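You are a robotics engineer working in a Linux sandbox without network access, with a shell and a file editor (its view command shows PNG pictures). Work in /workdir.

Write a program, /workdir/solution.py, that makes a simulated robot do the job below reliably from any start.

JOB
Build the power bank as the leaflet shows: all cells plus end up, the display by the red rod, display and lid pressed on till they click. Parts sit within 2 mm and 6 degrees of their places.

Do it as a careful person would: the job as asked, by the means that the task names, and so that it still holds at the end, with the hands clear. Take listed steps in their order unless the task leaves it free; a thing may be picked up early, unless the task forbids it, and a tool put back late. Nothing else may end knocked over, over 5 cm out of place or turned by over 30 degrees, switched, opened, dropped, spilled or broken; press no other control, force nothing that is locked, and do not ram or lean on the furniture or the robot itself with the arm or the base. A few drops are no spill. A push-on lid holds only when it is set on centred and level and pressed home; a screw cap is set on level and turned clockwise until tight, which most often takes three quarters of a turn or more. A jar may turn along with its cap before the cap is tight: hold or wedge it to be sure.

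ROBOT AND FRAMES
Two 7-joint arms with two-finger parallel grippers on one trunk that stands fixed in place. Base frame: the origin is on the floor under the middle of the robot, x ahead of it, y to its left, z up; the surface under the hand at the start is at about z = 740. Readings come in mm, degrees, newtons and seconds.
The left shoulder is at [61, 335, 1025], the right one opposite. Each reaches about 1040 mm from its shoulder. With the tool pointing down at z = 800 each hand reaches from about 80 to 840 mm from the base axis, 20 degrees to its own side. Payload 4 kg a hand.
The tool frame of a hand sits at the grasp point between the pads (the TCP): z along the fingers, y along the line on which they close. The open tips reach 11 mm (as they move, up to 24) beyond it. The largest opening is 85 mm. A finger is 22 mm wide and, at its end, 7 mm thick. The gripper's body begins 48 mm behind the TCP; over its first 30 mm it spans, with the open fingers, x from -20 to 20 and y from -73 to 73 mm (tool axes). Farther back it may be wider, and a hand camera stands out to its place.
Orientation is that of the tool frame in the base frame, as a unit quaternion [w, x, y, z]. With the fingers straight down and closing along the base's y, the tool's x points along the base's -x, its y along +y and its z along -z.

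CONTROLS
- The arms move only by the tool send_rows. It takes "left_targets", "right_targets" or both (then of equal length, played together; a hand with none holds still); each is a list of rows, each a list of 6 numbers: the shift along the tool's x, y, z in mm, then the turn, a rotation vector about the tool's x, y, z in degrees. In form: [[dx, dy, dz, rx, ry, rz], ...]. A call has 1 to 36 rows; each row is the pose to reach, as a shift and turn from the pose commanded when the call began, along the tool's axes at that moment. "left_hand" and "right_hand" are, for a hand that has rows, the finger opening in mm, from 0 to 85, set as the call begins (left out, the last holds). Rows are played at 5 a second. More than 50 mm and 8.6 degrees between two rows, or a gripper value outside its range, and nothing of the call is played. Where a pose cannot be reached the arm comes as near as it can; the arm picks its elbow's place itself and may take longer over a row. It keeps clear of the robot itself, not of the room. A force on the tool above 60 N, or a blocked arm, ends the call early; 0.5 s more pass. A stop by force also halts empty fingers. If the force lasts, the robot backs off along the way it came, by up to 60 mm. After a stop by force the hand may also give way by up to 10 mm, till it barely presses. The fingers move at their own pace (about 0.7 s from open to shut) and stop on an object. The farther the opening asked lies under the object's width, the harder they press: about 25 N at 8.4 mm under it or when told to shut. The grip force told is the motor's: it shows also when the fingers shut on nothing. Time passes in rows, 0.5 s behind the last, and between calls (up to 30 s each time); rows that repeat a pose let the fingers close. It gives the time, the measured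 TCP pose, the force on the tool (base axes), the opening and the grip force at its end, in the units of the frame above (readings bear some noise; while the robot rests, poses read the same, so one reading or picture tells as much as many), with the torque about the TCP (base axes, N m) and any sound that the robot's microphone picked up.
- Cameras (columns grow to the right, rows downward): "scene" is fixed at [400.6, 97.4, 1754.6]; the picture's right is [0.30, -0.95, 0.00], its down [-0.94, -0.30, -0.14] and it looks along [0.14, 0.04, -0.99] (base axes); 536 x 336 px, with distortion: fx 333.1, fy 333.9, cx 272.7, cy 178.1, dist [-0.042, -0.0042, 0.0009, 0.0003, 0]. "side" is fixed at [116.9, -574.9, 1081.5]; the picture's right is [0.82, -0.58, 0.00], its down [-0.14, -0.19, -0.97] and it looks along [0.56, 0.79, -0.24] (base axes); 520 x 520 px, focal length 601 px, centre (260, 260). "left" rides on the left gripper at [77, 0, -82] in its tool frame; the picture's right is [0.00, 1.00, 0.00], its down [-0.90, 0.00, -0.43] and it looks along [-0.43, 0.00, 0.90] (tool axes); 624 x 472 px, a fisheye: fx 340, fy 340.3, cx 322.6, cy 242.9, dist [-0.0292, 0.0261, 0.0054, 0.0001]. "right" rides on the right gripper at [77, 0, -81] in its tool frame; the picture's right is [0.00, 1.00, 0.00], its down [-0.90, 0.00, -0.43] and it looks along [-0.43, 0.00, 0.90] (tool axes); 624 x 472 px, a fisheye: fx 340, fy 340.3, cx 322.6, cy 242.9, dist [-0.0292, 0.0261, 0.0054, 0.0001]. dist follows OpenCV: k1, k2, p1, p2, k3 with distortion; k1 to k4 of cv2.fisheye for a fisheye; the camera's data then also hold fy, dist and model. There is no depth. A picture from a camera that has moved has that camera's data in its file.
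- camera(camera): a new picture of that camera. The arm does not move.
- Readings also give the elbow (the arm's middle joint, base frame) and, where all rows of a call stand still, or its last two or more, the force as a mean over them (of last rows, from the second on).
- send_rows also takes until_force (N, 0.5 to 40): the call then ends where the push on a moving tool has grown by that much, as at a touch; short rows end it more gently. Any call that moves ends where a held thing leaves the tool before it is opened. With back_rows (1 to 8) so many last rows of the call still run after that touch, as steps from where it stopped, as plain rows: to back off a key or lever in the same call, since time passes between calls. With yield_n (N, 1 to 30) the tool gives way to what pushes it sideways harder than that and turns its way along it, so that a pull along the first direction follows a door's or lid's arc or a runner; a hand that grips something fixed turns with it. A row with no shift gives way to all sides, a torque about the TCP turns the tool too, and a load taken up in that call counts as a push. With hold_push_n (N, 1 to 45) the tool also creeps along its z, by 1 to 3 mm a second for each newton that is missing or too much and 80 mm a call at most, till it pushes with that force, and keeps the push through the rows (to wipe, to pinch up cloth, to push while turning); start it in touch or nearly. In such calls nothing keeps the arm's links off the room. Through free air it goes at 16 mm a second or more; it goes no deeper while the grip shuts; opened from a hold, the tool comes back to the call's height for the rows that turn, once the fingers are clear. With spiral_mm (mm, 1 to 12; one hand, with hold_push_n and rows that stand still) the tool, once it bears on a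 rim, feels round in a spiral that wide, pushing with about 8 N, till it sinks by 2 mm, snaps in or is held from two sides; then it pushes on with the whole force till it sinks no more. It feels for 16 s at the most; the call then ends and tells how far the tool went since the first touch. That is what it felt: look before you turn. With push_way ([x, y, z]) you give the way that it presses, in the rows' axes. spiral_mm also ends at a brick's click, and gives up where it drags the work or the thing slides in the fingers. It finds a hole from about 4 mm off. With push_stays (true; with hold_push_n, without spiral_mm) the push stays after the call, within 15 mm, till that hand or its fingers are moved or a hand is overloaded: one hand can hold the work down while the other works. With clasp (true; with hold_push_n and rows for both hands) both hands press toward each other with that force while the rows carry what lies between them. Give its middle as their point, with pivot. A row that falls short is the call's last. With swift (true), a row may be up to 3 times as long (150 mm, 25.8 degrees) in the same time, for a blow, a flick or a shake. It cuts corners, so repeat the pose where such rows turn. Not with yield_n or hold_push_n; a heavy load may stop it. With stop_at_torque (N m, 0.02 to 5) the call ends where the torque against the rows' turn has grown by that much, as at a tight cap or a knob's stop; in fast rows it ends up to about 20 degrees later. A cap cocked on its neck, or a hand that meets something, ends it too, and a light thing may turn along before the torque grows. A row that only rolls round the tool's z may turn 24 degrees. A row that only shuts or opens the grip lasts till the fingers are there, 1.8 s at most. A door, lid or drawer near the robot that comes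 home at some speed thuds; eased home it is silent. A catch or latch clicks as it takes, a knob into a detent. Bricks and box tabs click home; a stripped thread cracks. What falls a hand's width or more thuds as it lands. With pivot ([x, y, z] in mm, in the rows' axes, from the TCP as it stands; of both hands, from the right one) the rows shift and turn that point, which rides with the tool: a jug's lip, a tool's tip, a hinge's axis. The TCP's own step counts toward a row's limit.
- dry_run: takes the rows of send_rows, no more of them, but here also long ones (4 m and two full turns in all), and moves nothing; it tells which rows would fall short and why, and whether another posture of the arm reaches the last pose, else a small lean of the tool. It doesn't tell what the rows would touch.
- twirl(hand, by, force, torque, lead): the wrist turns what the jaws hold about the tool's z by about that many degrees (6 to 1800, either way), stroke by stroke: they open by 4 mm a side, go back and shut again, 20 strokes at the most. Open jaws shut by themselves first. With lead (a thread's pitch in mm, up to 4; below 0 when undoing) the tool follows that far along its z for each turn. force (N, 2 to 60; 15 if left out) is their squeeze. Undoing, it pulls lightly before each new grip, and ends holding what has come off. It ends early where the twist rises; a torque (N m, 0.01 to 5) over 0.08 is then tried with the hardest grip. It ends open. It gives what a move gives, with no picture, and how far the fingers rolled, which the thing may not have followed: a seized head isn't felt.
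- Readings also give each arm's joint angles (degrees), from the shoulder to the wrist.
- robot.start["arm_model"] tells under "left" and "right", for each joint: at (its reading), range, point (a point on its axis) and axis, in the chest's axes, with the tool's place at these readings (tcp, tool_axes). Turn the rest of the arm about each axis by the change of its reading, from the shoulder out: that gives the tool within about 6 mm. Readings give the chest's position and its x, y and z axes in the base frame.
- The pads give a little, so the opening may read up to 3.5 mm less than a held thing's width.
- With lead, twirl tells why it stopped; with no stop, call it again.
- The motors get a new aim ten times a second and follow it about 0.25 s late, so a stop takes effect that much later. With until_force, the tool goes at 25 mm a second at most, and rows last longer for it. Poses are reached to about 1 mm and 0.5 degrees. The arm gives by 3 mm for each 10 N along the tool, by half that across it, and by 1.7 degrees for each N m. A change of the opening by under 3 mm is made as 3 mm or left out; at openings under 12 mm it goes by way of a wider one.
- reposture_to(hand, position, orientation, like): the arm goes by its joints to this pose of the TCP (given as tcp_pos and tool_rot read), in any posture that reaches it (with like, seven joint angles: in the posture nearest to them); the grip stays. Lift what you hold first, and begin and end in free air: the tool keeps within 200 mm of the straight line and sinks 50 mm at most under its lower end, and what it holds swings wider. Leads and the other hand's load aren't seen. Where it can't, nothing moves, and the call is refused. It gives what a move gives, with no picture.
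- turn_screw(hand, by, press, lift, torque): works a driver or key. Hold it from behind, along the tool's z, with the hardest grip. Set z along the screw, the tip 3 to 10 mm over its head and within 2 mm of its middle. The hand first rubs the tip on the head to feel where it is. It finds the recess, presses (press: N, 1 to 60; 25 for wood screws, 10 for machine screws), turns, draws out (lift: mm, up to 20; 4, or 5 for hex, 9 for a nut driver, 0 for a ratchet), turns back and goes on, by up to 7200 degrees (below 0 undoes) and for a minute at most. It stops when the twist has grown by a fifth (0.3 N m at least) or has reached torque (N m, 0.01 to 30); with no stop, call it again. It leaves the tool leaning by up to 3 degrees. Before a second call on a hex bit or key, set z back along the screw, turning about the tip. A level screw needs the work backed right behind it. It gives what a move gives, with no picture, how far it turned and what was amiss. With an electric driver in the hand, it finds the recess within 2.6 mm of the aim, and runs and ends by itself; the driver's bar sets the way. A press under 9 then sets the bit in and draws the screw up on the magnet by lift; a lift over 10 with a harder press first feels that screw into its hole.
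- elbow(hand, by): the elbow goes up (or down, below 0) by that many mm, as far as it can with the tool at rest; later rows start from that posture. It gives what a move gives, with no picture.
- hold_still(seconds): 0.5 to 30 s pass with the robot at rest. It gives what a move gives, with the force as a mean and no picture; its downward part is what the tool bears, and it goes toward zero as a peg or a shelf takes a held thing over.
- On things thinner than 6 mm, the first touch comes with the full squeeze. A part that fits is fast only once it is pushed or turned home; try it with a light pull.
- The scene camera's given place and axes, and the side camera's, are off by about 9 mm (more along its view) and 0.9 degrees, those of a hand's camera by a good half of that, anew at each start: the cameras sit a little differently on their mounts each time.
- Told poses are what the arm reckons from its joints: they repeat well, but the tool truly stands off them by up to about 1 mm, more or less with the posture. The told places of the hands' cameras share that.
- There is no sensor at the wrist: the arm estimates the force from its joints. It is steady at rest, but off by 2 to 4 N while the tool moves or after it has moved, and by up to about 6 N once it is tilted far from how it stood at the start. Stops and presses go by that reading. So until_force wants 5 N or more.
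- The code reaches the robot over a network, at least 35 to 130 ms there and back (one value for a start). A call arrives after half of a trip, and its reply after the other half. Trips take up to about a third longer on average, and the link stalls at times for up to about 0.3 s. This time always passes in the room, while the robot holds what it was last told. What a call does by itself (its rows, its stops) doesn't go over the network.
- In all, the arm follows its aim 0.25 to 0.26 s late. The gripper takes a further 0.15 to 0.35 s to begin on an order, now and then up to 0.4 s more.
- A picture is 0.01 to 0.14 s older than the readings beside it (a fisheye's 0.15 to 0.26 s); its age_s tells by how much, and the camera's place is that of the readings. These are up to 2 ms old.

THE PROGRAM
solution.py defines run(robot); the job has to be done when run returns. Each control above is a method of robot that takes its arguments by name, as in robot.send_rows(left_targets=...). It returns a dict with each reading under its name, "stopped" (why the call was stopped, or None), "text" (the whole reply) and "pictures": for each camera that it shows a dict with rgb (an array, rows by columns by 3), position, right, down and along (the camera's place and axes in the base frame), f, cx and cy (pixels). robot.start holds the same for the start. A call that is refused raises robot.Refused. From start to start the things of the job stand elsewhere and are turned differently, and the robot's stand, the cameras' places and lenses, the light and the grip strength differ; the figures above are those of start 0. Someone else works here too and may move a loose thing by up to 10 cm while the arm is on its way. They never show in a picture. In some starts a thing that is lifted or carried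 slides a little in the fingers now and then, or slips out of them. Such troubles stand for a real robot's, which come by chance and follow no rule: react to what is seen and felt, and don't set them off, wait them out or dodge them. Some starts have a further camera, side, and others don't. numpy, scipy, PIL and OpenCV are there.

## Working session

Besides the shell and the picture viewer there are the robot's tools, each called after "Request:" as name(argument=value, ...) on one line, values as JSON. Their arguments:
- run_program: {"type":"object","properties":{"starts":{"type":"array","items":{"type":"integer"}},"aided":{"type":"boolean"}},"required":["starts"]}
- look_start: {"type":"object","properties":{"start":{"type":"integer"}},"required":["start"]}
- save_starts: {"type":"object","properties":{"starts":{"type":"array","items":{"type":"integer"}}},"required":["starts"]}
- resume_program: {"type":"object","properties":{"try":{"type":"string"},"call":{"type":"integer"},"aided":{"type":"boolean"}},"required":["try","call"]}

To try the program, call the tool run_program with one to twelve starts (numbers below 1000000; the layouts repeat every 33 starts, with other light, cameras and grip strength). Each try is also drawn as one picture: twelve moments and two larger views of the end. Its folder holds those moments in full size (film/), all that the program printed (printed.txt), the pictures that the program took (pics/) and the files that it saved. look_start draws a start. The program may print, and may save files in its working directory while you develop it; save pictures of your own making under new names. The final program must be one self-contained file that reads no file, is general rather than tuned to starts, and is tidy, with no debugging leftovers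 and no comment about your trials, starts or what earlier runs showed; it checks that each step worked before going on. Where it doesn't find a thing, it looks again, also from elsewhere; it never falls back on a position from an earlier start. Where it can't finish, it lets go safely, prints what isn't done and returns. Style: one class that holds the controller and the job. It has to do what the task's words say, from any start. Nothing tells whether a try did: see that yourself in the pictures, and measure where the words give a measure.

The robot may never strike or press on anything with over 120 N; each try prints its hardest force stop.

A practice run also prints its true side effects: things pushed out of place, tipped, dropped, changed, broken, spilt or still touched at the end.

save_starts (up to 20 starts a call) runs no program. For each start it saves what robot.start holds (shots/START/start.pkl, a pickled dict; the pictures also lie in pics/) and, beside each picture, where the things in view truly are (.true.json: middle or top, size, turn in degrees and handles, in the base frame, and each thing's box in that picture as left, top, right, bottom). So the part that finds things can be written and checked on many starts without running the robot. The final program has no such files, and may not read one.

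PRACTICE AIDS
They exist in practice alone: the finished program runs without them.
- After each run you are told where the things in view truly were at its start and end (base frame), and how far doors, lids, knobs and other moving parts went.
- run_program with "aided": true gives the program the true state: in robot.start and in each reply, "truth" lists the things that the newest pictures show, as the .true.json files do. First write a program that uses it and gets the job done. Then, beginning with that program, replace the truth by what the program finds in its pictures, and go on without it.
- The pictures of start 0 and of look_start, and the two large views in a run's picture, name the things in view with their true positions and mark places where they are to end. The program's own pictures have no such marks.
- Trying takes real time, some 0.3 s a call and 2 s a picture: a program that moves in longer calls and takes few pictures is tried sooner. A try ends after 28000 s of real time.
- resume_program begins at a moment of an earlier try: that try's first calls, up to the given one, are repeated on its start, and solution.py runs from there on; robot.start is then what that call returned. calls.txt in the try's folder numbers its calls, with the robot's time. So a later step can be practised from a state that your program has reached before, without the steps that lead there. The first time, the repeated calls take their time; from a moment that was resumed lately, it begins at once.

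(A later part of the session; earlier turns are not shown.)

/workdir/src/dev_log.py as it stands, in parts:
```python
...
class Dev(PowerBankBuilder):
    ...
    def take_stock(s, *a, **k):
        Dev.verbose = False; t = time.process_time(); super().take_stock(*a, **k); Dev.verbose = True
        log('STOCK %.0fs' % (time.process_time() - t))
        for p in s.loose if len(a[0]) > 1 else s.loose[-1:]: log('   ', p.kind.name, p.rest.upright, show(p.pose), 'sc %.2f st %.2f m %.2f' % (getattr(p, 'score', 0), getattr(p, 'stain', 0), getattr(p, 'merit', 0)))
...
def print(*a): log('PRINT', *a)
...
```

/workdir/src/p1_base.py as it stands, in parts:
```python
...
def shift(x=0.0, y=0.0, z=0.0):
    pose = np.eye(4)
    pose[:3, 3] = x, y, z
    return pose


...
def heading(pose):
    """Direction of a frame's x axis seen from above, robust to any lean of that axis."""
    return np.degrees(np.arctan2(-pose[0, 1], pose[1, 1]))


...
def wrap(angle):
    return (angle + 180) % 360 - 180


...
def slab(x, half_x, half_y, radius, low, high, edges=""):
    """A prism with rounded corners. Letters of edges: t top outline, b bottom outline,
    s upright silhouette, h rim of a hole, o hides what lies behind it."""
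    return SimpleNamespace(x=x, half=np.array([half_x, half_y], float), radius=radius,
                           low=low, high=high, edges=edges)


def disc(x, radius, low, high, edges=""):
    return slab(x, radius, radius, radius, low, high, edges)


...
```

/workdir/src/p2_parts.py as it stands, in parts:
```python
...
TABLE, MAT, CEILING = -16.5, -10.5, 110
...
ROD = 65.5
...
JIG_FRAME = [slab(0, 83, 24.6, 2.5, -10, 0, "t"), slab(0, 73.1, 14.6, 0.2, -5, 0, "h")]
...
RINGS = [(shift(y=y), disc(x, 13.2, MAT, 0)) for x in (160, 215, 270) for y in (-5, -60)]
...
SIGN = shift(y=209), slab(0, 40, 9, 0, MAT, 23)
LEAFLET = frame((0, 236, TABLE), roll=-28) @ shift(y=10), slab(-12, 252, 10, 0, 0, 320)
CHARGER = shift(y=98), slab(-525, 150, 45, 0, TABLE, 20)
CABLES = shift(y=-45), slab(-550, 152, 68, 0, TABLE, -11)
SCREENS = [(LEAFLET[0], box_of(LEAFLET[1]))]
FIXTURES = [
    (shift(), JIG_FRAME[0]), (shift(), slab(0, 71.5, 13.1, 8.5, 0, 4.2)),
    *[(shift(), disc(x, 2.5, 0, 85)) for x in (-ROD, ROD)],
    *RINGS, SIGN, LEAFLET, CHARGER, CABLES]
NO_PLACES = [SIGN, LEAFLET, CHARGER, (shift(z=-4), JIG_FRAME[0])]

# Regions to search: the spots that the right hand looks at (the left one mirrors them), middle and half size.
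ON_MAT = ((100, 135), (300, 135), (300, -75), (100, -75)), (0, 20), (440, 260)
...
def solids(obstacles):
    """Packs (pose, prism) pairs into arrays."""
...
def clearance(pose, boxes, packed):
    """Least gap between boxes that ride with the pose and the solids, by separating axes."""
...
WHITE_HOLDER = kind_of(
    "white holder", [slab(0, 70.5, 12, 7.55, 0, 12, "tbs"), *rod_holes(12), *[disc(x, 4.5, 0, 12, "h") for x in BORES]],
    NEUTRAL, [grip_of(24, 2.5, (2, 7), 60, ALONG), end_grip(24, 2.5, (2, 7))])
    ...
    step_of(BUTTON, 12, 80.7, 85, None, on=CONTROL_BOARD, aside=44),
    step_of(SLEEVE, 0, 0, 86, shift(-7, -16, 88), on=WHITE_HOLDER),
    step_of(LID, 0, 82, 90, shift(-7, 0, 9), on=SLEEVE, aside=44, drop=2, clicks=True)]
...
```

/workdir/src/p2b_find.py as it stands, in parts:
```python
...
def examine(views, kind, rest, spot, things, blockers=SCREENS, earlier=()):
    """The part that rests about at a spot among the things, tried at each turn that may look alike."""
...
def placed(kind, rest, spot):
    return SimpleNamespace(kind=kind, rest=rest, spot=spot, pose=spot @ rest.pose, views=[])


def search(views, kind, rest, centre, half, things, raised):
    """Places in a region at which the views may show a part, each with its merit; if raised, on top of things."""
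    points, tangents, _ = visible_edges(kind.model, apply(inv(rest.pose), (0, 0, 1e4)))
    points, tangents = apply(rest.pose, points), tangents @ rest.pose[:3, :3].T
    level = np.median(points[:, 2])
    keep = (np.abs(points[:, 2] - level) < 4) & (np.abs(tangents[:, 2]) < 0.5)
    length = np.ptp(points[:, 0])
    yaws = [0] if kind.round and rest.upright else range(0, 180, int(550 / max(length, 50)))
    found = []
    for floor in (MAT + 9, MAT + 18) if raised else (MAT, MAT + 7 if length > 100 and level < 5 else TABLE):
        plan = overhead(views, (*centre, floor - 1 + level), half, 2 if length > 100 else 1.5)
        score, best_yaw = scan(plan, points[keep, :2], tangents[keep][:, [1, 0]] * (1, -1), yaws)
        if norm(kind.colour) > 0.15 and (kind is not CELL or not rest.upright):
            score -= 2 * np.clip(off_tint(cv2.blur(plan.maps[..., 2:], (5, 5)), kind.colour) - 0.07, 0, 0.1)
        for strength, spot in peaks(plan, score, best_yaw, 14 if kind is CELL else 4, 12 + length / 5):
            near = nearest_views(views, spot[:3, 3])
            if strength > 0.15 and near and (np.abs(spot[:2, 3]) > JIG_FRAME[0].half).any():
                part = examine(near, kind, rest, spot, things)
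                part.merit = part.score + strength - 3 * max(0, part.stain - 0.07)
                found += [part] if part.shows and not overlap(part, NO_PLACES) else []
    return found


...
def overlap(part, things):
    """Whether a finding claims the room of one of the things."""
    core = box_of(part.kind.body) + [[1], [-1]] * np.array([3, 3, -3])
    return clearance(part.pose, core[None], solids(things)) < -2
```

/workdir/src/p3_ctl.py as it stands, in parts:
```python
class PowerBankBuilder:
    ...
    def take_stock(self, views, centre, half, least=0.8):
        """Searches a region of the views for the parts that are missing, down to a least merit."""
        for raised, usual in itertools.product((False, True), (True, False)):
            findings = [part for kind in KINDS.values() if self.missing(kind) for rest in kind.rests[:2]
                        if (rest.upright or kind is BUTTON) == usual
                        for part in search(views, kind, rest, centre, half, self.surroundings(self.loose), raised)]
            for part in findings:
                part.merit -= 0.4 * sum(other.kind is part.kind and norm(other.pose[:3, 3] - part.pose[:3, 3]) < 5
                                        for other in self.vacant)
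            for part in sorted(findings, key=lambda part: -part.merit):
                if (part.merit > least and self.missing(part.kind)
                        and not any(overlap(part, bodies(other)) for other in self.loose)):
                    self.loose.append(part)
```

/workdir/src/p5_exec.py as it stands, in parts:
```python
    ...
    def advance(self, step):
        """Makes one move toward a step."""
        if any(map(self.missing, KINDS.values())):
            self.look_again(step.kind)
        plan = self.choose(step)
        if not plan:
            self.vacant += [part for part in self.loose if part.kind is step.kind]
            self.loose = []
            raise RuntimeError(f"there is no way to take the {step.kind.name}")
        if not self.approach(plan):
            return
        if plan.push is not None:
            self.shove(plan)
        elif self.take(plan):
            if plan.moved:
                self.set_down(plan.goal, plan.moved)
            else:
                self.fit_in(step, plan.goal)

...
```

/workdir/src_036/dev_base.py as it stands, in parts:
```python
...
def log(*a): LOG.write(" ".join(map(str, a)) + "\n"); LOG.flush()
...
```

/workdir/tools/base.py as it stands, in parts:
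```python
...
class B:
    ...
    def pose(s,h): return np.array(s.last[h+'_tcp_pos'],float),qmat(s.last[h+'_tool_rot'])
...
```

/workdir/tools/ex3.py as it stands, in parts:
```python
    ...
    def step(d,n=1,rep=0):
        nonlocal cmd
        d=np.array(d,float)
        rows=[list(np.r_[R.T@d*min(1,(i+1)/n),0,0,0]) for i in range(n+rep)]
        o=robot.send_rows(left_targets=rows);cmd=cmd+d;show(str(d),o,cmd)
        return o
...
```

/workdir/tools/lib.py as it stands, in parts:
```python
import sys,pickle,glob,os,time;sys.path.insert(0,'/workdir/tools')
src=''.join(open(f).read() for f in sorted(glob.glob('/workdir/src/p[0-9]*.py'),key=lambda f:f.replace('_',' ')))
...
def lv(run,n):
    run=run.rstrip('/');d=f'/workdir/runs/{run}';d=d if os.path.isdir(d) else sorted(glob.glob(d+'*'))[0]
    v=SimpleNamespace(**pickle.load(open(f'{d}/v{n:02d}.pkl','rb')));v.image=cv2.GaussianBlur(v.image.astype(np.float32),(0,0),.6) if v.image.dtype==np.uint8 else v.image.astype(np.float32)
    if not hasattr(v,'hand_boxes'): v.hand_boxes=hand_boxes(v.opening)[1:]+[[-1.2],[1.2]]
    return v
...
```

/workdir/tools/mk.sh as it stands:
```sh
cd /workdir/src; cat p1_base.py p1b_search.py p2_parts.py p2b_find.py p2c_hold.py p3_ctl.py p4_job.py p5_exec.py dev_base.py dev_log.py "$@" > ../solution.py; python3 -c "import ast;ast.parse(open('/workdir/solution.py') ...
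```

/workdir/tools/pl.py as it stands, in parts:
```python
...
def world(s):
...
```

```bash
cd /workdir; cat > /tmp/e1.py <<'E'
import sys; sys.path.insert(0,'/workdir/tools'); from ed import *
rep('''FIXTURES = [
    (shift(), JIG_FRAME[0]), (shift(), slab(0, 71.5, 13.1, 8.5, 0, 4.2)),
    *[(shift(), disc(x, 2.5, 0, 85)) for x in (-ROD, ROD)],
    *RINGS, SIGN, LEAFLET, CHARGER, CABLES]
NO_PLACES = [SIGN, LEAFLET, CHARGER, (shift(z=-4), JIG_FRAME[0])]
''','''FIXTURES = [
    (shift(), JIG_FRAME[0]), (shift(), slab(0, 71.5, 13.1, 8.5, 0, 4.2)),
    *[(shift(), disc(x, 2.5, 0, 85)) for x in (-ROD, ROD)],
    *RINGS, SIGN, LEAFLET, CHARGER, CABLES]
LOOK_ALIKES = [SIGN, LEAFLET, CHARGER, (shift(), JIG_FRAME[0])]
STACK = shift(), slab(0, 68, 6, 0, -10, 85)
''')
rep('''            if strength > 0.15 and near and (np.abs(spot[:2, 3]) > JIG_FRAME[0].half).any():
                part = examine(near, kind, rest, spot, things)
                part.merit = part.score + strength - 3 * max(0, part.stain - 0.07)
                found += [part] if part.shows and not overlap(part, NO_PLACES) else []
''','''            if strength > 0.15 and near and not on_look_alike(spot):
                part = examine(near, kind, rest, spot, things)
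                part.merit = part.score + strength - 3 * max(0, part.stain - 0.07)
                found += [part] if part.shows and not overlap(part, [STACK]) else []
''')
rep('''def search(views, kind''','''def on_look_alike(spot):
    """Whether a spot lies on a fixture whose edges can pass for a part's."""
    column = np.array([((-3, -3, TABLE), (3, 3, 15))])
    return clearance(shift(*spot[:2, 3]), column, solids(LOOK_ALIKES)) < 0


def search(views, kind''')
rep('''    return SimpleNamespace(kind=kind, rest=rest, spot=spot, pose=spot @ rest.pose, views=[])''',
'''    return SimpleNamespace(kind=kind, rest=rest, spot=spot, pose=spot @ rest.pose, views=[], score=1)''')
rep('''norm(other.pose[:3, 3] - part.pose[:3, 3]) < 5
''','''norm(other.pose[:3, 3] - part.pose[:3, 3]) < 10
''')
rep('''            self.vacant += [part for part in self.loose if part.kind is step.kind]
''','''            self.vacant += [part for part in self.loose if part.kind is step.kind or part.score < 0.45]
''')
E
python3 /tmp/e1.py; cat tools/stock.py; ls runs | tail -30; grep -n "STOCK" -A16 runs/039_start378/log.txt | head -60
```

```text
from pl import *
import pl
def survey_views(run):
    d=glob.glob(f'/workdir/runs/{run}*')[0];L=open(d+'/log.txt').read().split('STOCK')[0]
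    n=[int(l.split()[1]) for l in L.splitlines() if l.startswith('  view')]
    return [lv(run,i) for i in n[-13:-9]+n[-4:]]
def truth_parts(s,origin):
    B=world(s%33);J=B.arms['left'].origin
    for p in B.loose: p.pose=inv(origin)@J@p.pose;p.spot=inv(origin)@J@p.spot
    return B.loose
if __name__=='__main__':
  for run in sys.argv[1:]:
    s=int(run.split('start')[1]);V=survey_views(run);T=truth_parts(s,V[0].origin)
    B=world(s%33);B.loose=[];t=time.time();B.take_stock(V);out=[]
    for p in T:
        q=min([q for q in B.loose if q.kind is p.kind],key=lambda q:norm(q.spot[:2,3]-p.spot[:2,3]),default=None)
        e=q and norm(q.spot[:2,3]-p.spot[:2,3]);a=q and wrap(heading(q.spot)-heading(p.spot))
        bad=not q or e>2.5 or (not p.kind.round and (abs(a)>3 if p.kind.directed else min(abs(a),180-abs(a))>3))
        if bad or q.score<.5 or q.stain>.08:
            r=examine(nearest_views(V,p.spot[:3,3]),p.kind,p.rest,p.spot)
            out.append(f"{'BAD ' if bad else ''}{p.kind.name} sc{r.score:.2f} st{r.stain:.2f}"+(f" e{e:.0f} a{a:.0f} got sc{q.score:.2f} m{q.merit:.2f}" if bad and q else ''))
    print(run,f'{time.time()-t:.0f}s',' | '.join(out),flush=True)
036_start341
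036_start344
036_start346
036_start347
036_start348
036_start349
036_start350
036_start351
036_start353
036_start355
037_start333
037_start340
037_start356
037_start357
038_start334
038_start344
038_start346
038_start347
039_start363
039_start364
039_start365
039_start366
039_start369
039_start370
039_start371
039_start372
039_start373
039_start375
039_start376
039_start378
23:STOCK 72s
24-    grey holder True [-215.19   68.84  -11.25    0.12    0.15    0.23] sc 0.63 st 0.02 m 1.24
25-    control board True [  7.74 103.69 -11.93 -10.09   0.09  -0.03] sc 0.73 st 0.04 m 1.22
26-    cell True [215.16  -6.05 -11.17   0.    -0.1   -0.61] sc 0.54 st 0.02 m 1.20
27-    cell True [159.76  -5.54 -10.93  -0.     0.09  -0.25] sc 0.55 st 0.02 m 1.18
28-    spring board True [215.2  109.7   -4.23  -0.09  -0.03  -0.15] sc 0.72 st 0.11 m 1.18
29-    cell True [269.87  -5.53 -11.05  -0.     0.03  -0.21] sc 0.56 st 0.02 m 1.17
30-    button True [118.98 115.81 -10.5    0.    -0.    -0.04] sc 0.49 st 0.05 m 1.17
31-    cell True [214.68 -60.06 -10.99  -0.     0.04   0.07] sc 0.52 st 0.02 m 1.16
32-    lid True [-281.52  -53.65  -11.25   14.31   -0.11    0.21] sc 0.50 st 0.02 m 1.16
33-    cell True [281.35 -41.9  -10.86  -0.    -0.06  -0.04] sc 0.48 st 0.02 m 1.11
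34-    cell True [ 178.74 -113.82  -16.58   -0.     -0.11    0.35] sc 0.58 st 0.01 m 1.10
35-    white holder True [-215.09    8.18  -10.61    0.08    0.08   -0.03] sc 0.43 st 0.02 m 0.96
36-    display True [250.75 181.15 -10.75  97.96   0.01   0.08] sc 0.55 st 0.01 m 0.89
37-    sleeve False [ -3.89 -14.75  16.58   0.07  -0.41  98.98] sc 0.40 st 0.01 m 1.09
38-PLAN 0 spring board call 61 None 11s
39-PRINT Setback: there is no way to take the spring board
--
65:STOCK 63s
66-    grey holder True [-215.24   68.92  -11.28    0.12    0.14    0.25] sc 0.65 st 0.01 m 1.25
67-    cell True [269.92  -5.69 -11.2   -0.    -0.05  -0.3 ] sc 0.59 st 0.02 m 1.23
68-    control board True [  7.65 103.78 -11.9  -10.16   0.12   0.01] sc 0.72 st 0.03 m 1.21
69-    cell True [159.71  -6.17 -10.98  -0.     0.02  -0.73] sc 0.57 st 0.02 m 1.21
70-    cell True [214.87  -5.95 -11.04  -0.     0.01  -0.42] sc 0.54 st 0.02 m 1.19
71-    button True [118.02 115.28 -10.62  -0.    -0.    -0.01] sc 0.49 st 0.03 m 1.16
72-    lid True [-281.34  -53.44  -11.14   14.15    0.03    0.12] sc 0.51 st 0.01 m 1.16
73-    cell True [214.88 -60.1  -10.87  -0.    -0.06   0.04] sc 0.52 st 0.02 m 1.14
74-    cell True [ 178.84 -114.08  -16.77   -0.     -0.04    0.18] sc 0.58 st 0.01 m 1.08
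75-    cell True [280.73 -41.52 -10.9   -0.     0.13   0.15] sc 0.44 st 0.02 m 1.07
76-    white holder True [-215.09    8.22  -11.09    0.07    0.05   -0.49] sc 0.46 st 0.02 m 1.00
77-    display True [250.9  181.25 -10.87  98.     0.01   0.04] sc 0.54 st 0.00 m 0.89
78-    spring board True [215.22 109.84  -4.36   0.02  -0.04  -0.18] sc 0.73 st 0.10 m 0.85
79-    sleeve False [ -6.06 -15.87  13.19   0.05  -0.36  93.45] sc 0.38 st 0.01 m 1.08
80-PLAN 0 spring board call 89 None 9s
81-PRINT Setback: there is no way to take the spring board
--
92:STOCK 77s
93-    grey holder True [-215.27   68.76  -11.36    0.11    0.14    0.04] sc 0.67 st 0.03 m 1.28
94-    cell True [269.87  -5.52 -11.03  -0.    -0.01   0.  ] sc 0.56 st 0.02 m 1.21
95-    control board True [  7.71 103.64 -12.04  -9.99   0.1    0.03] sc 0.71 st 0.04 m 1.20
96-    cell True [281.47 -41.5  -10.64  -0.    -0.08   0.36] sc 0.56 st 0.03 m 1.19
97-    cell True [214.92 -60.3  -11.03  -0.    -0.14  -0.04] sc 0.54 st 0.02 m 1.19
98-    cell True [159.52  -6.02 -10.89  -0.     0.11  -0.54] sc 0.54 st 0.02 m 1.17
99-    lid True [-281.23  -53.47  -11.27   14.14    0.06    0.1 ] sc 0.53 st 0.02 m 1.17
100-    button True [119.13 115.79 -10.56  -0.     0.    -0.02] sc 0.50 st 0.05 m 1.17
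101-    cell True [ 178.76 -114.13  -16.88   -0.     -0.11    0.25] sc 0.62 st 0.01 m 1.13
102-    cell False [216.08  -6.12  53.97  -0.     0.16 179.41] sc 0.47 st 0.02 m 1.12
103-    white holder True [-214.97    8.28  -10.8     0.08   -0.06   -0.08] sc 0.45 st 0.02 m 0.99
104-    display True [250.87 181.37 -10.89  98.37   0.01   0.01] sc 0.56 st 0.01 m 0.92
105-    sleeve False [-214.8    81.51   27.09    0.61   -0.76   95.39] sc 0.39 st 0.02 m 1.02
106-  view 35 t 251
107-  view 36 t 254
108-  view 37 t 258
--
114:STOCK 29s
115-    grey holder True [-215.27   68.76  -11.36    0.11    0.14    0.04] sc 0.67 st 0.03 m 1.28
116-    cell True [269.87  -5.52 -11.03  -0.    -0.01   0.  ] sc 0.56 st 0.02 m 1.21
117-    control board True [  7.71 103.64 -12.04  -9.99   0.1    0.03] sc 0.71 st 0.04 m 1.20
118-    cell True [281.47 -41.5  -10.64  -0.    -0.08   0.36] sc 0.56 st 0.03 m 1.19
119-    cell True [214.92 -60.3  -11.03  -0.    -0.14  -0.04] sc 0.54 st 0.02 m 1.19
```

```bash
cd /workdir/tools; cat pl.py | head -50; cat > stock.py <<'E'
from pl import *
import pl
def survey_views(run):
    d=glob.glob(f'/workdir/runs/{run}*')[0];L=open(d+'/log.txt').read().split('STOCK')[0]
    n=[int(l.split()[1]) for l in L.splitlines() if l.startswith('  view')]
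    return [lv(run,i) for i in n[-13:-9]+n[-4:]]
def truth_parts(s,origin):
    B=world(s%33);J=B.arms['left'].origin
    for p in B.loose: p.pose=inv(origin)@J@p.pose;p.spot=inv(origin)@J@p.spot
    return B.loose
if __name__=='__main__':
  for run in sys.argv[1:]:
    s=int(run.split('start')[1]);V=survey_views(run);T=truth_parts(s,V[0].origin)
    B=world(s%33);B.loose=[];t=time.time();B.take_stock(V,*ON_MAT[1:]);out=[]
    for p in T:
        q=min([q for q in B.loose if q.kind is p.kind],key=lambda q:norm(q.spot[:2,3]-p.spot[:2,3]),default=None)
        e=q and norm(q.spot[:2,3]-p.spot[:2,3]);a=q and wrap(heading(q.spot)-heading(p.spot))
        bad=not q or e>2.5 or (not p.kind.round and (abs(a)>3 if p.kind.directed else min(abs(a),180-abs(a))>3)) or q.rest.upright!=p.rest.upright
        if bad or q.score<.44 or q.merit<.9:
            out.append(f"{'BAD ' if bad else ''}{p.kind.name}"+(f" e{e:.0f} a{a:.0f} got sc{q.score:.2f} m{q.merit:.2f} up{q.rest.upright}" if q else ''))
    print(run,f'{time.time()-t:.0f}s',' | '.join(out),flush=True)
E
export OMP_NUM_THREADS=1 OPENBLAS_NUM_THREADS=1; (python3 stock.py 039_start378 039_start363 039_start364 039_start365 039_start366 039_start369 > /tmp/a.txt 2>&1 &  python3 stock.py 039_start370 039_start371 039_start372 039_start373 039_start375 039_start376 > /tmp/b.txt 2>&1; wait); cat /tmp/a.txt /tmp/b.txt
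```

```text
from lib import *
KIND={s.kind.name:s.kind for s in STEPS}
FLIP=int(os.environ.get('FLIP',0))
def world(s):
    st=pickle.load(open(f'/workdir/shots/{s}/start.pkl','rb'))
    B=PowerBankBuilder(SimpleNamespace(start=st));T=things(s)
    c=[t for t in T if t['name']=='black end cap'][0]['centre'];J=frame((*c[:2],756.5),-90)
    for h in B.arms: B.rebase(h,J)
    for t in T:
        if t['name'] in NAMES:
            k=KIND[NAMES[t['name']]];rest=k.rests[1 if t['tilt']>60 else 0];h=(13.3 if k is CONTROL_BOARD else k.body.high)
            G=[g for g in settled(inv(J)@frame(t["centre"],t["yaw"]),rest.foot,[])]
            g=min(G,key=lambda g:abs(lean(g)-(t['tilt'] if rest.upright else 0))+abs(apply(J@g@rest.pose,(0,0,h/2))[2]-t['centre'][2]))
            B.loose.append(SimpleNamespace(kind=k,rest=rest,pose=g@frame(yaw=FLIP*(not rest.upright))@rest.pose,spot=g@frame(yaw=FLIP*(not rest.upright)),t=t,views=[]))
            if rest.upright and abs(lean(g)-t['tilt'])>2.5: print('  settle',s,k.name,t['tilt'],[round(lean(g),1) for g in G])
    return B
def d(p):
    if p.push is not None: return 'SHOVE'+p.hand[0]+str(p.push.round())+str(show(p.part.pose@p.hold.approach).round())
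    if p.hold.swings: return '*'+p.hand[0]+str(p.hold.name)
    n,o,t,y=p.hold.name;r=p.hold.roll
    return ('*' if p.moved else '')+p.hand[0]+"'"*n+(f"t{t}" if t else '')+(f"o{o}" if o else '')+(f"r{r}" if r else '')
if __name__=='__main__':
  for s in map(int,sys.argv[1:]):
    B=world(s);out=[];t0=time.time()
    for step in STEPS:
        txt=''
        for k in range(4):
            q=B.choose(step)
            if not q: txt+='NONE:'+step.kind.name;p=[p for p in B.loose if p.kind is step.kind][0];break
            p=q.part;B.hand=q.hand;txt+=('' if p.kind is step.kind else p.kind.name)+d(q)
            if not q.moved: break
            vars(p).update(vars(q.moved));txt+='>'
        out.append(txt);B.loose=[o for o in B.loose if o is not p];B.built.append(step)
    print(s,' '.join(out[:2]),'|',' '.join(out[2:8]),'|',' '.join(out[8:]),f'{time.time()-t0:.0f}s',flush=True)
039_start378 64s BAD display e3 a-0 got sc0.55 m0.89 upTrue | white holder e1 a-0 got sc0.43 m0.96 upTrue
039_start363 59s 
039_start364 60s 
039_start365 66s 
039_start366 62s 
039_start369 58s 
039_start370 67s 
039_start371 57s display e1 a1 got sc0.55 m0.88 upTrue
039_start372 59s 
039_start373 63s 
039_start375 56s 
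039_start376 62s display e1 a1 got sc0.56 m0.84 upTrue
```

```bash
cd /workdir/runs; for r in 039_start364 039_start372 039_start363; do echo "=== $r"; awk '/^PLAN 12/{f=1} /^PLAN 13/{f=0} f' $r/log.txt | grep -vE "fit (cell|lid|display|button|control|spring|grey)" | grep -v "fit sleeve" | cut -c1-230 | tail -32; done
```

```text
=== 039_start364
  mv l call 459 t 776 [   0.95    0.24  179.24 -179.83] e [-0.34  0.15  0.45] 9   F [-2.0, -0.4, 0.2] o 28.8  load [-0.04  0.41 92.52  0.05  0.38  0.02]
  mv l call 460 t 778 [   0.25    0.83  162.14 -180.  ] e [  0.94   0.5  -76.95] 6 STOP  F [-0.7, 0.9, -1.0] o 28.8  load [-0.13  1.14 75.41 -0.11 -0.02  0.1 ]
  view 95 t 780
      T sleeve [ -1.15  -0.17 120.64] 0.0 1
  HAND sleeve [-0.75  0.06 -0.5   0.03  0.17 -0.03] 
  mv l call 463 t 786 [   2.35   -0.46  109.34 -179.83] e [ -1.13  -0.64 -26.15] 8 STOP  F [-0.6, -0.4, 1.2] o 28.8  load [ 0.73 -0.1  22.12  0.02  0.47  0.13]
  view 96 t 787
      T sleeve [-1.15 -0.17 68.64] 0.0 0
  HAND sleeve [ 0.33 -0.24  0.36 -0.13 -0.06 -0.05] 
  mv l call 466 t 791 [   0.85    0.14  197.34 -180.  ] e [1.5  0.6  0.07] 15   F [-2.2, -1.2, 0.1] o 28.8  load [ -0.19  -0.24 110.47  -0.19   0.25  -0.32]
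  LOWER sleeve (np.float64(1.0), 0, 0) False
  mv l call 467 t 793 [  -0.59  -54.67  195.54 -179.35] e [ 1.25  0.45 -0.46]    F [-0.9, -0.5, -1.5] o 28.8  load [ -0.65 -54.8  108.67   0.46  -0.4   -0.16]
  view 97 t 794
      T sleeve [ -1.99 -55.17 153.64] 0.0 1
  HAND sleeve [-0.15  0.03  0.3   0.03  0.01 -0.03] 
    fit jig sc 0.86 n 61 pose [ 0.05 -0.06 -0.04  0.07 -0.   -0.  ] d [ 0.05 -0.06 -0.04 -0.   -0.    0.07]
    fit white holder sc 0.70 n 26 pose [-0.05 -0.04 63.97  0.07 -0.01 -0.  ] d [-0.11  0.03  0.    0.   -0.   -0.  ]
  mv l call 470 t 796 [  -0.65    0.53  194.14 -179.75] e [1.39 0.67 0.6 ]    F [-0.5, -0.2, -1.2] o 28.8  load [ -1.35   0.19 107.57   0.02  -0.07  -0.29]
  mv l call 471 t 797 [   0.75    0.14  179.24 -179.83] e [-0.    0.27  0.29] 9   F [-0.2, 0.0, -0.9] o 28.8  load [ 0.05 -0.2  92.67 -0.06 -0.07 -0.29]
  mv l call 472 t 800 [   0.15   -0.27  160.14 -179.83] e [  1.01  -0.28 -75.1 ] 6 STOP  F [-0.6, 0.0, -0.5] o 28.8  load [-0.42 -0.48 73.57 -0.06 -0.15 -0.21]
  view 98 t 801
      T sleeve [ -1.15  -0.17 118.64] 0.0 1
  HAND sleeve [ 0.98 -0.   -0.19 -0.   -0.66 -0.02] 
  mv l call 475 t 809 [   1.75    0.24   85.74 -179.67] e [-0.93  0.37 -3.04] 8   F [-4.0, 0.0, 6.6] o 28.8  load [ 0.93  0.51 -1.01  0.08  0.    0.11]
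  LOWER sleeve (np.float64(-1.0), 0, 0) True
  mv l call 476 t 810 [   1.75    0.14   85.84 -179.67] e [-0.93  0.27 -3.14]    F [-1.9, 0.3, 0.6] o 39.3  load None
  mv l call 478 t 812 [   1.55    0.34  135.14 -179.83] e [-1.08  0.23 -0.75]    F [-1.4, -0.9, -1.6] o 39.3  load None
  mv l call 479 t 814 [   1.05    0.54  134.54 -179.67] e [-0.23  0.36  0.11]    F [-2.0, -0.2, -0.5] o 85.2  load None
  view 99 t 815
      T sleeve [-0.15 -0.17 44.64] 0.0 0
    fit jig sc 0.60 n 296 pose [-0.19  0.45  0.34  0.19 -0.    0.  ] d [-0.19  0.45  0.34  0.   -0.    0.19]
  SEATED sleeve True
=== 039_start372
  HAND sleeve [-0.05 -0.02  0.09 -0.08 -0.07  0.16] 
    fit jig sc 0.80 n 87 pose [ 0.71  0.19 -0.01 -0.01 -0.    0.  ] d [ 0.71  0.19 -0.01  0.   -0.   -0.01]
    fit white holder sc 0.55 n 158 pose [ 0.93  0.69 63.95 -0.1  -0.01  0.03] d [ 0.22  0.5  -0.04  0.03 -0.01 -0.09]
  mv l call 413 t 694 [  0.77   1.1  180.4  179.84] e [ 0.65  0.23 -0.12] 9   F [0.5, 1.2, -1.0] o 28.8  load [ 0.53  0.85 93.07  0.04 -0.16 -0.08]
  mv l call 414 t 700 [  1.47   1.5  109.3  179.84] e [ -0.12   0.6  -23.52] 6 STOP  F [-0.4, -0.3, 1.5] o 28.8  load [ 1.23  1.25 21.97  0.04 -0.16 -0.08]
  view 87 t 701
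      T sleeve [ 1.47  1.3  67.  ] 180.0 0
  HAND sleeve [-0.13 -0.19 -0.7  -0.16  0.19 -0.06] 
  mv l call 417 t 703 [  1.17   1.4  108.2  179.84] e [ -0.07   0.63 -24.21] 8 STOP  F [0.2, -0.1, 0.2] o 28.8  load [ 0.8   0.95 20.17 -0.02  0.03 -0.24]
  view 88 t 704
  HAND sleeve [-0.02 -0.02 -0.14 -0.02  0.02 -0.01] 
  mv l call 420 t 709 [  1.67   0.8  199.1  179.84] e [-0.51 -0.6  -0.79] 15   F [-0.1, 0.1, -3.8] o 28.8  load [  1.29   0.33 110.92  -0.04   0.05  -0.26]
  LOWER sleeve (np.float64(1.0), 0, 0) False
  view 89 t 712
      T sleeve [  0.47 -54.7  155.  ] 180.0 0
  HAND sleeve [ 0.13  0.04  0.38 -0.04 -0.16 -0.14] 
    fit jig sc 0.88 n 85 pose [ 0.89 -0.43 -0.03  0.07 -0.    0.  ] d [ 0.89 -0.43 -0.03  0.   -0.    0.07]
    fit white holder sc 0.41 n 220 pose [ 1.07  0.18 64.02 -0.01  0.01 -0.02] d [ 0.18  0.61  0.05 -0.02  0.01 -0.08]
  mv l call 425 t 715 [  0.87  -0.1  180.4  179.92] e [ 0.61 -0.22  0.41] 9   F [0.3, -0.3, 0.4] o 28.8  load [ 0.37  0.22 92.61 -0.1   0.05  0.19]
  mv l call 426 t 722 [  1.27   0.    86.7  179.92] e [ 0.2  -0.12 -0.38] 6   F [-0.3, -0.1, -0.2] o 28.8  load [ 0.76  0.07 -1.09 -0.1   0.05  0.02]
  LOWER sleeve (np.float64(-1.0), 0, 0) True
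  mv l call 427 t 724 [  1.27   0.    86.8  179.92] e [ 0.2  -0.12 -0.48]    F [0.4, -0.1, -0.3] o 39.0  load None
  mv l call 429 t 726 [  1.67   0.1  137.1  179.92] e [-0.17 -0.17 -0.71]    F [0.6, 0.0, -1.9] o 39.0  load None
  mv l call 430 t 728 [  1.57   0.1  136.9  179.92] e [-0.04 -0.14 -0.36]    F [0.6, 0.1, -1.9] o 85.1  load None
  view 90 t 729
      T sleeve [ 1.47  0.3  44.  ] 180.0 0
    fit jig sc 0.70 n 301 pose [ 0.59 -0.3  -0.09 -0.05 -0.   -0.  ] d [ 0.59 -0.3  -0.09 -0.   -0.   -0.05]
  SEATED sleeve False
  mv l call 434 t 736 [ -6.53 -16.1  134.4   -0.  ] e [ 0.47  0.1  -0.18]    F [1.3, -0.6, -0.5] o 0.0  load None
  mv l call 435 t 738 [ -6.93 -16.8  117.3   -0.  ] e [ 0.07  0.8  -0.08] 9   F [0.3, -0.8, 1.0] o 0.0  load None
  mv l call 436 t 741 [ -7.23 -16.   111.7   -0.  ] e [ -0.23  -0.   -27.48] 8 STOP  F [0.2, -0.1, 0.1] o 0.0  load None
  FELT sleeve True
=== 039_start363
PLAN 12 sleeve call 442 ('sleeve', 'left', (0, 0, 0, 0), 0, 'cost 0.0', 'direct') 0s
  view 96 t 810
  REVIEW sleeve True [-163.16  160.61  -12.27  137.05   -0.66    0.25] sc 0.88 st 0.00
  mv l call 448 t 814 [-162.52  160.01  111.    -42.87] e [-0.14  0.38  0.02] 9   F [-1.8, -1.2, 1.5] o 44.0  load None
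  view 97 t 815
  mv l call 451 t 818 [-162.72  160.01   74.4   -42.87] e [-0.28  0.52  0.14] 9   F [-1.4, -0.4, 2.7] o 44.0  load None
  mv l call 452 t 819 [-162.72  160.11   74.3   -42.87] e [-0.35  0.44  0.24]    F [-1.7, -0.3, 2.8] o 28.8  load None
  mv l call 453 t 820 [-162.62  160.11   74.3   -42.87] e [-0.27  0.37  0.24]    F [-1.6, -0.2, 2.7] o 28.8  load None
  view 98 t 821
  HAND sleeve [ 1.31 -0.01  0.35 -0.02 -1.07 -0.05] 
  view 99 t 833
      T sleeve [ -1.84  55.4  154.4 ] 180.0 1
  HAND sleeve [ 0.08 -0.03  0.37 -0.12 -0.03  0.25] 
    fit jig sc 0.91 n 80 pose [-0.54 -0.09  0.    0.01 -0.    0.  ] d [-0.54 -0.09  0.    0.   -0.    0.01]
    fit white holder sc 0.57 n 178 pose [-0.11  0.42 63.95 -0.06 -0.01 -0.01] d [ 0.44  0.51 -0.05 -0.01 -0.   -0.08]
  mv l call 462 t 836 [  0.46   0.5  178.3  179.94] e [-0.04  0.27  0.49] 9   F [-0.2, -0.9, 0.2] o 28.8  load [ 0.11  0.46 92.46  0.15 -0.12 -0.15]
  mv l call 463 t 839 [ -0.64   0.7  160.2  179.94] e [  2.52   0.66 -75.87] 6 STOP  F [-0.4, -1.9, -0.8] o 28.8  load [-0.87  1.02 74.36  0.14 -0.2   0.09]
  view 100 t 840
      T sleeve [ -0.74   0.4  121.4 ] 180.0 1
  HAND sleeve [ 0.92  0.02 -0.39  0.11 -0.56 -0.38] 
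  mv l call 466 t 848 [  1.46   0.3   85.4  179.94] e [-1.02 -0.06 -3.24] 8 STOP  F [-0.9, 0.7, 2.5] o 28.8  load [ 0.69 -0.08 -0.83 -0.23  0.21 -0.29]
  LOWER sleeve (np.float64(1.0), 0, 0) True
  mv l call 467 t 850 [  1.06  -0.5   85.5  179.94] e [ 0.4  -0.8  -0.08]    F [-1.0, 0.8, 2.1] o 39.2  load None
  mv l call 469 t 852 [  0.66  -0.2  135.4  179.94] e [ 0.54 -0.45  0.17]    F [-0.4, 0.1, -0.1] o 39.2  load None
  mv l call 470 t 854 [  0.76  -0.1  135.6  179.94] e [ 0.27 -0.2  -0.09]    F [-0.3, 0.3, 0.0] o 84.8  load None
  view 101 t 855
      T sleeve [ 0.26  0.4  45.4 ] 180.0 0
    fit jig sc 0.75 n 296 pose [-0.3  -0.37  0.01 -0.12 -0.01  0.  ] d [-0.3  -0.37  0.01  0.   -0.01 -0.12]
  SEATED sleeve True
```

```bash
cd /workdir/runs; cat > /tmp/sl.py <<'E'
import re,glob,sys,numpy as np
def nums(s): return [float(x) for x in re.findall(r'-?\d+\.?\d*',s)]
for d in sorted(glob.glob('03[689]_start*')):
    L=open(d+'/log.txt').read().splitlines();on=False
    for l in L:
        if l.startswith('PLAN'): on=l.startswith('PLAN 12');jig=wh=None;mv=[]
        if not on: continue
        if 'fit jig' in l: jig=nums(l.split('pose')[1])[:4];mv=[]
        if 'fit white' in l: wh=nums(l.split('pose')[1])[:4];sc=l.split()[4]
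        if l.startswith('  mv') and 'load [' in l and jig and ' 15 ' not in l.split('F [')[0][-8:]: mv.append(nums(l.split('load [')[1])[:6]);hand=l.split()[1]
        if 'LOWER sleeve' in l and wh:
            print(d[-8:],hand,l.split('(')[2][:4] if 'np.' in l else '', l.split()[-1],'jig',jig[:2],'wh-jig',np.round(np.subtract(wh,jig)[:2],2),sc,'|',*[f"({m[0]-jig[0]:.1f},{m[1]-jig[1]:.1f},z{m[2]:.0f})" for m in mv[-4:]])
E
python3 /tmp/sl.py
```

```text
start335 l 1.0) True jig [0.24, -0.0] wh-jig [0.25 0.48] 0.82 | (0.7,0.5,z93) (0.2,0.3,z-1)
start341 l 1.0) True jig [-0.15, -0.01] wh-jig [ 0.68 -0.26] 0.62 | (0.3,-0.5,z93) (0.7,-0.6,z-1)
start344 l 1.0) True jig [-0.17, 0.11] wh-jig [-0.02  0.13] 0.71 | (-0.2,0.1,z92) (-0.4,0.4,z74) (0.6,0.4,z-1)
start346 l 1.0) True jig [-0.02, -0.27] wh-jig [-0.6  -0.06] 0.65 | (-0.6,0.6,z93) (-0.3,0.6,z-1)
start347 l 1.0) True jig [0.1, 0.25] wh-jig [-0.22  0.18] 0.65 | (-0.5,0.3,z93) (0.3,0.3,z-0)
start348 l 1.0) True jig [0.13, -0.16] wh-jig [0.02 0.22] 0.71 | (0.0,0.0,z93) (0.8,0.1,z-1)
start349 l 1.0) False jig [0.01, 0.06] wh-jig [0.11 0.28] 0.66 | (0.1,0.5,z93) (0.4,1.2,z75) (0.2,-0.0,z23)
start349 l -1.0 True jig [0.4, -0.27] wh-jig [-0.12 -0.23] 0.56 | (-0.0,-0.1,z92) (0.1,-0.2,z24) (0.8,0.3,z-1)
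start350 l 1.0) True jig [-0.07, -0.34] wh-jig [ 0.18 -0.28] 0.78 | (0.2,-0.8,z93) (0.5,0.5,z-1)
start351 l 1.0) True jig [0.08, 0.05] wh-jig [ 0.03 -0.65] 0.54 | (-0.0,-0.6,z93) (-0.3,-0.5,z-0)
start353 l 1.0) True jig [0.07, 0.07] wh-jig [ 0.37 -0.27] 0.54 | (0.5,-1.0,z93) (0.1,-0.2,z-1)
start355 l 1.0) True jig [-0.14, 0.05] wh-jig [0.28 0.53] 0.56 | (0.3,0.9,z93) (0.0,0.3,z-1)
start334 l 1.0) True jig [-0.24, 0.03] wh-jig [0.24 0.55] 0.62 | (0.6,0.3,z93) (0.2,0.3,z-0)
start344 l 1.0) False jig [0.32, 0.16] wh-jig [0.28 0.35] 0.48 | (-0.2,0.9,z93) (-0.4,0.6,z23) (-0.2,0.7,z22)
start344 l -1.0 True jig [0.14, -0.1] wh-jig [0.28 0.25] 0.53 | (0.2,0.3,z93) (0.2,0.2,z-1)
start346 l 1.0) True jig [0.07, -0.2] wh-jig [-0.02  0.44] 0.52 | (-0.0,0.5,z92) (-0.3,0.7,z2)
start347 l 1.0) True jig [-0.22, 0.19] wh-jig [0.59 0.14] 0.49 | (0.6,0.2,z92) (1.1,0.3,z-1)
start363 l 1.0) True jig [-0.54, -0.09] wh-jig [0.43 0.51] 0.57 | (0.7,0.6,z92) (-0.3,1.1,z74) (1.2,0.0,z-1)
start364 l 1.0) False jig [-0.17, -0.11] wh-jig [0.38 0.35] 0.50 | (0.1,0.5,z93) (0.0,1.2,z75) (0.9,0.0,z22)
start364 l -1.0 True jig [0.05, -0.06] wh-jig [-0.1   0.02] 0.70 | (-1.4,0.2,z108) (0.0,-0.1,z93) (-0.5,-0.4,z74) (0.9,0.6,z-1)
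start365 l 1.0) True jig [-0.18, -0.18] wh-jig [-0.43  0.35] 0.73 | (-1.0,-0.4,z93) (-0.1,0.5,z-0)
start366 l 1.0) True jig [-0.41, -0.38] wh-jig [0.47 0.27] 0.52 | (0.7,0.5,z93) (0.1,0.4,z-1)
start369 l 1.0) True jig [-0.21, -1.03] wh-jig [0.12 0.53] 0.67 | (0.2,0.9,z93) (0.6,0.9,z22) (1.2,0.5,z-1)
start370 l 1.0) True jig [0.22, 0.08] wh-jig [0.24 0.17] 0.65 | (-0.3,0.6,z92) (0.2,0.1,z-0)
start371 l 1.0) True jig [0.09, -0.02] wh-jig [0.01 0.01] 0.00 | (-0.3,-0.3,z93) (0.3,0.1,z-0)
start372 l 1.0) False jig [0.71, 0.19] wh-jig [0.22 0.5 ] 0.55 | (-0.2,0.7,z93) (0.5,1.1,z22) (0.1,0.8,z20)
start372 l -1.0 True jig [0.89, -0.43] wh-jig [0.18 0.61] 0.41 | (-0.5,0.7,z93) (-0.1,0.5,z-1)
start373 l 1.0) True jig [0.23, -0.27] wh-jig [0.19 0.33] 0.72 | (-0.3,0.6,z93) (0.1,0.1,z-0)
start375 l -1.0 True jig [0.38, -0.43] wh-jig [0.27 0.36] 0.58 | (0.6,0.1,z92) (0.4,0.4,z-1)
start376 l 1.0) True jig [0.12, -0.19] wh-jig [-0.02  0.76] 0.65 | (-0.2,1.7,z92) (0.2,1.0,z-1)
```

```bash
cd /workdir; cat > /tmp/e2.py <<'E'
import sys; sys.path.insert(0,'/workdir/tools'); from ed import *
rep('''shift(-7, -16, 88), on=WHITE_HOLDER),''','''shift(-7, -16, 88)),''')
E
python3 /tmp/e2.py; bash tools/mk.sh; awk 'length>120' src/p*.py
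```

```text
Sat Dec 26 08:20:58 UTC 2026
                     for width, tip, offsets, yaw in ((18.2, -3, (0, -9, 9, -18, 18, -27, 27), 0), (65, -2, (0, -6, 6), 90))
        boxes = [(tool, box) for opening in (self.load.hold.width if self.load else 0, 85) for box in hand_boxes(opening)]
```

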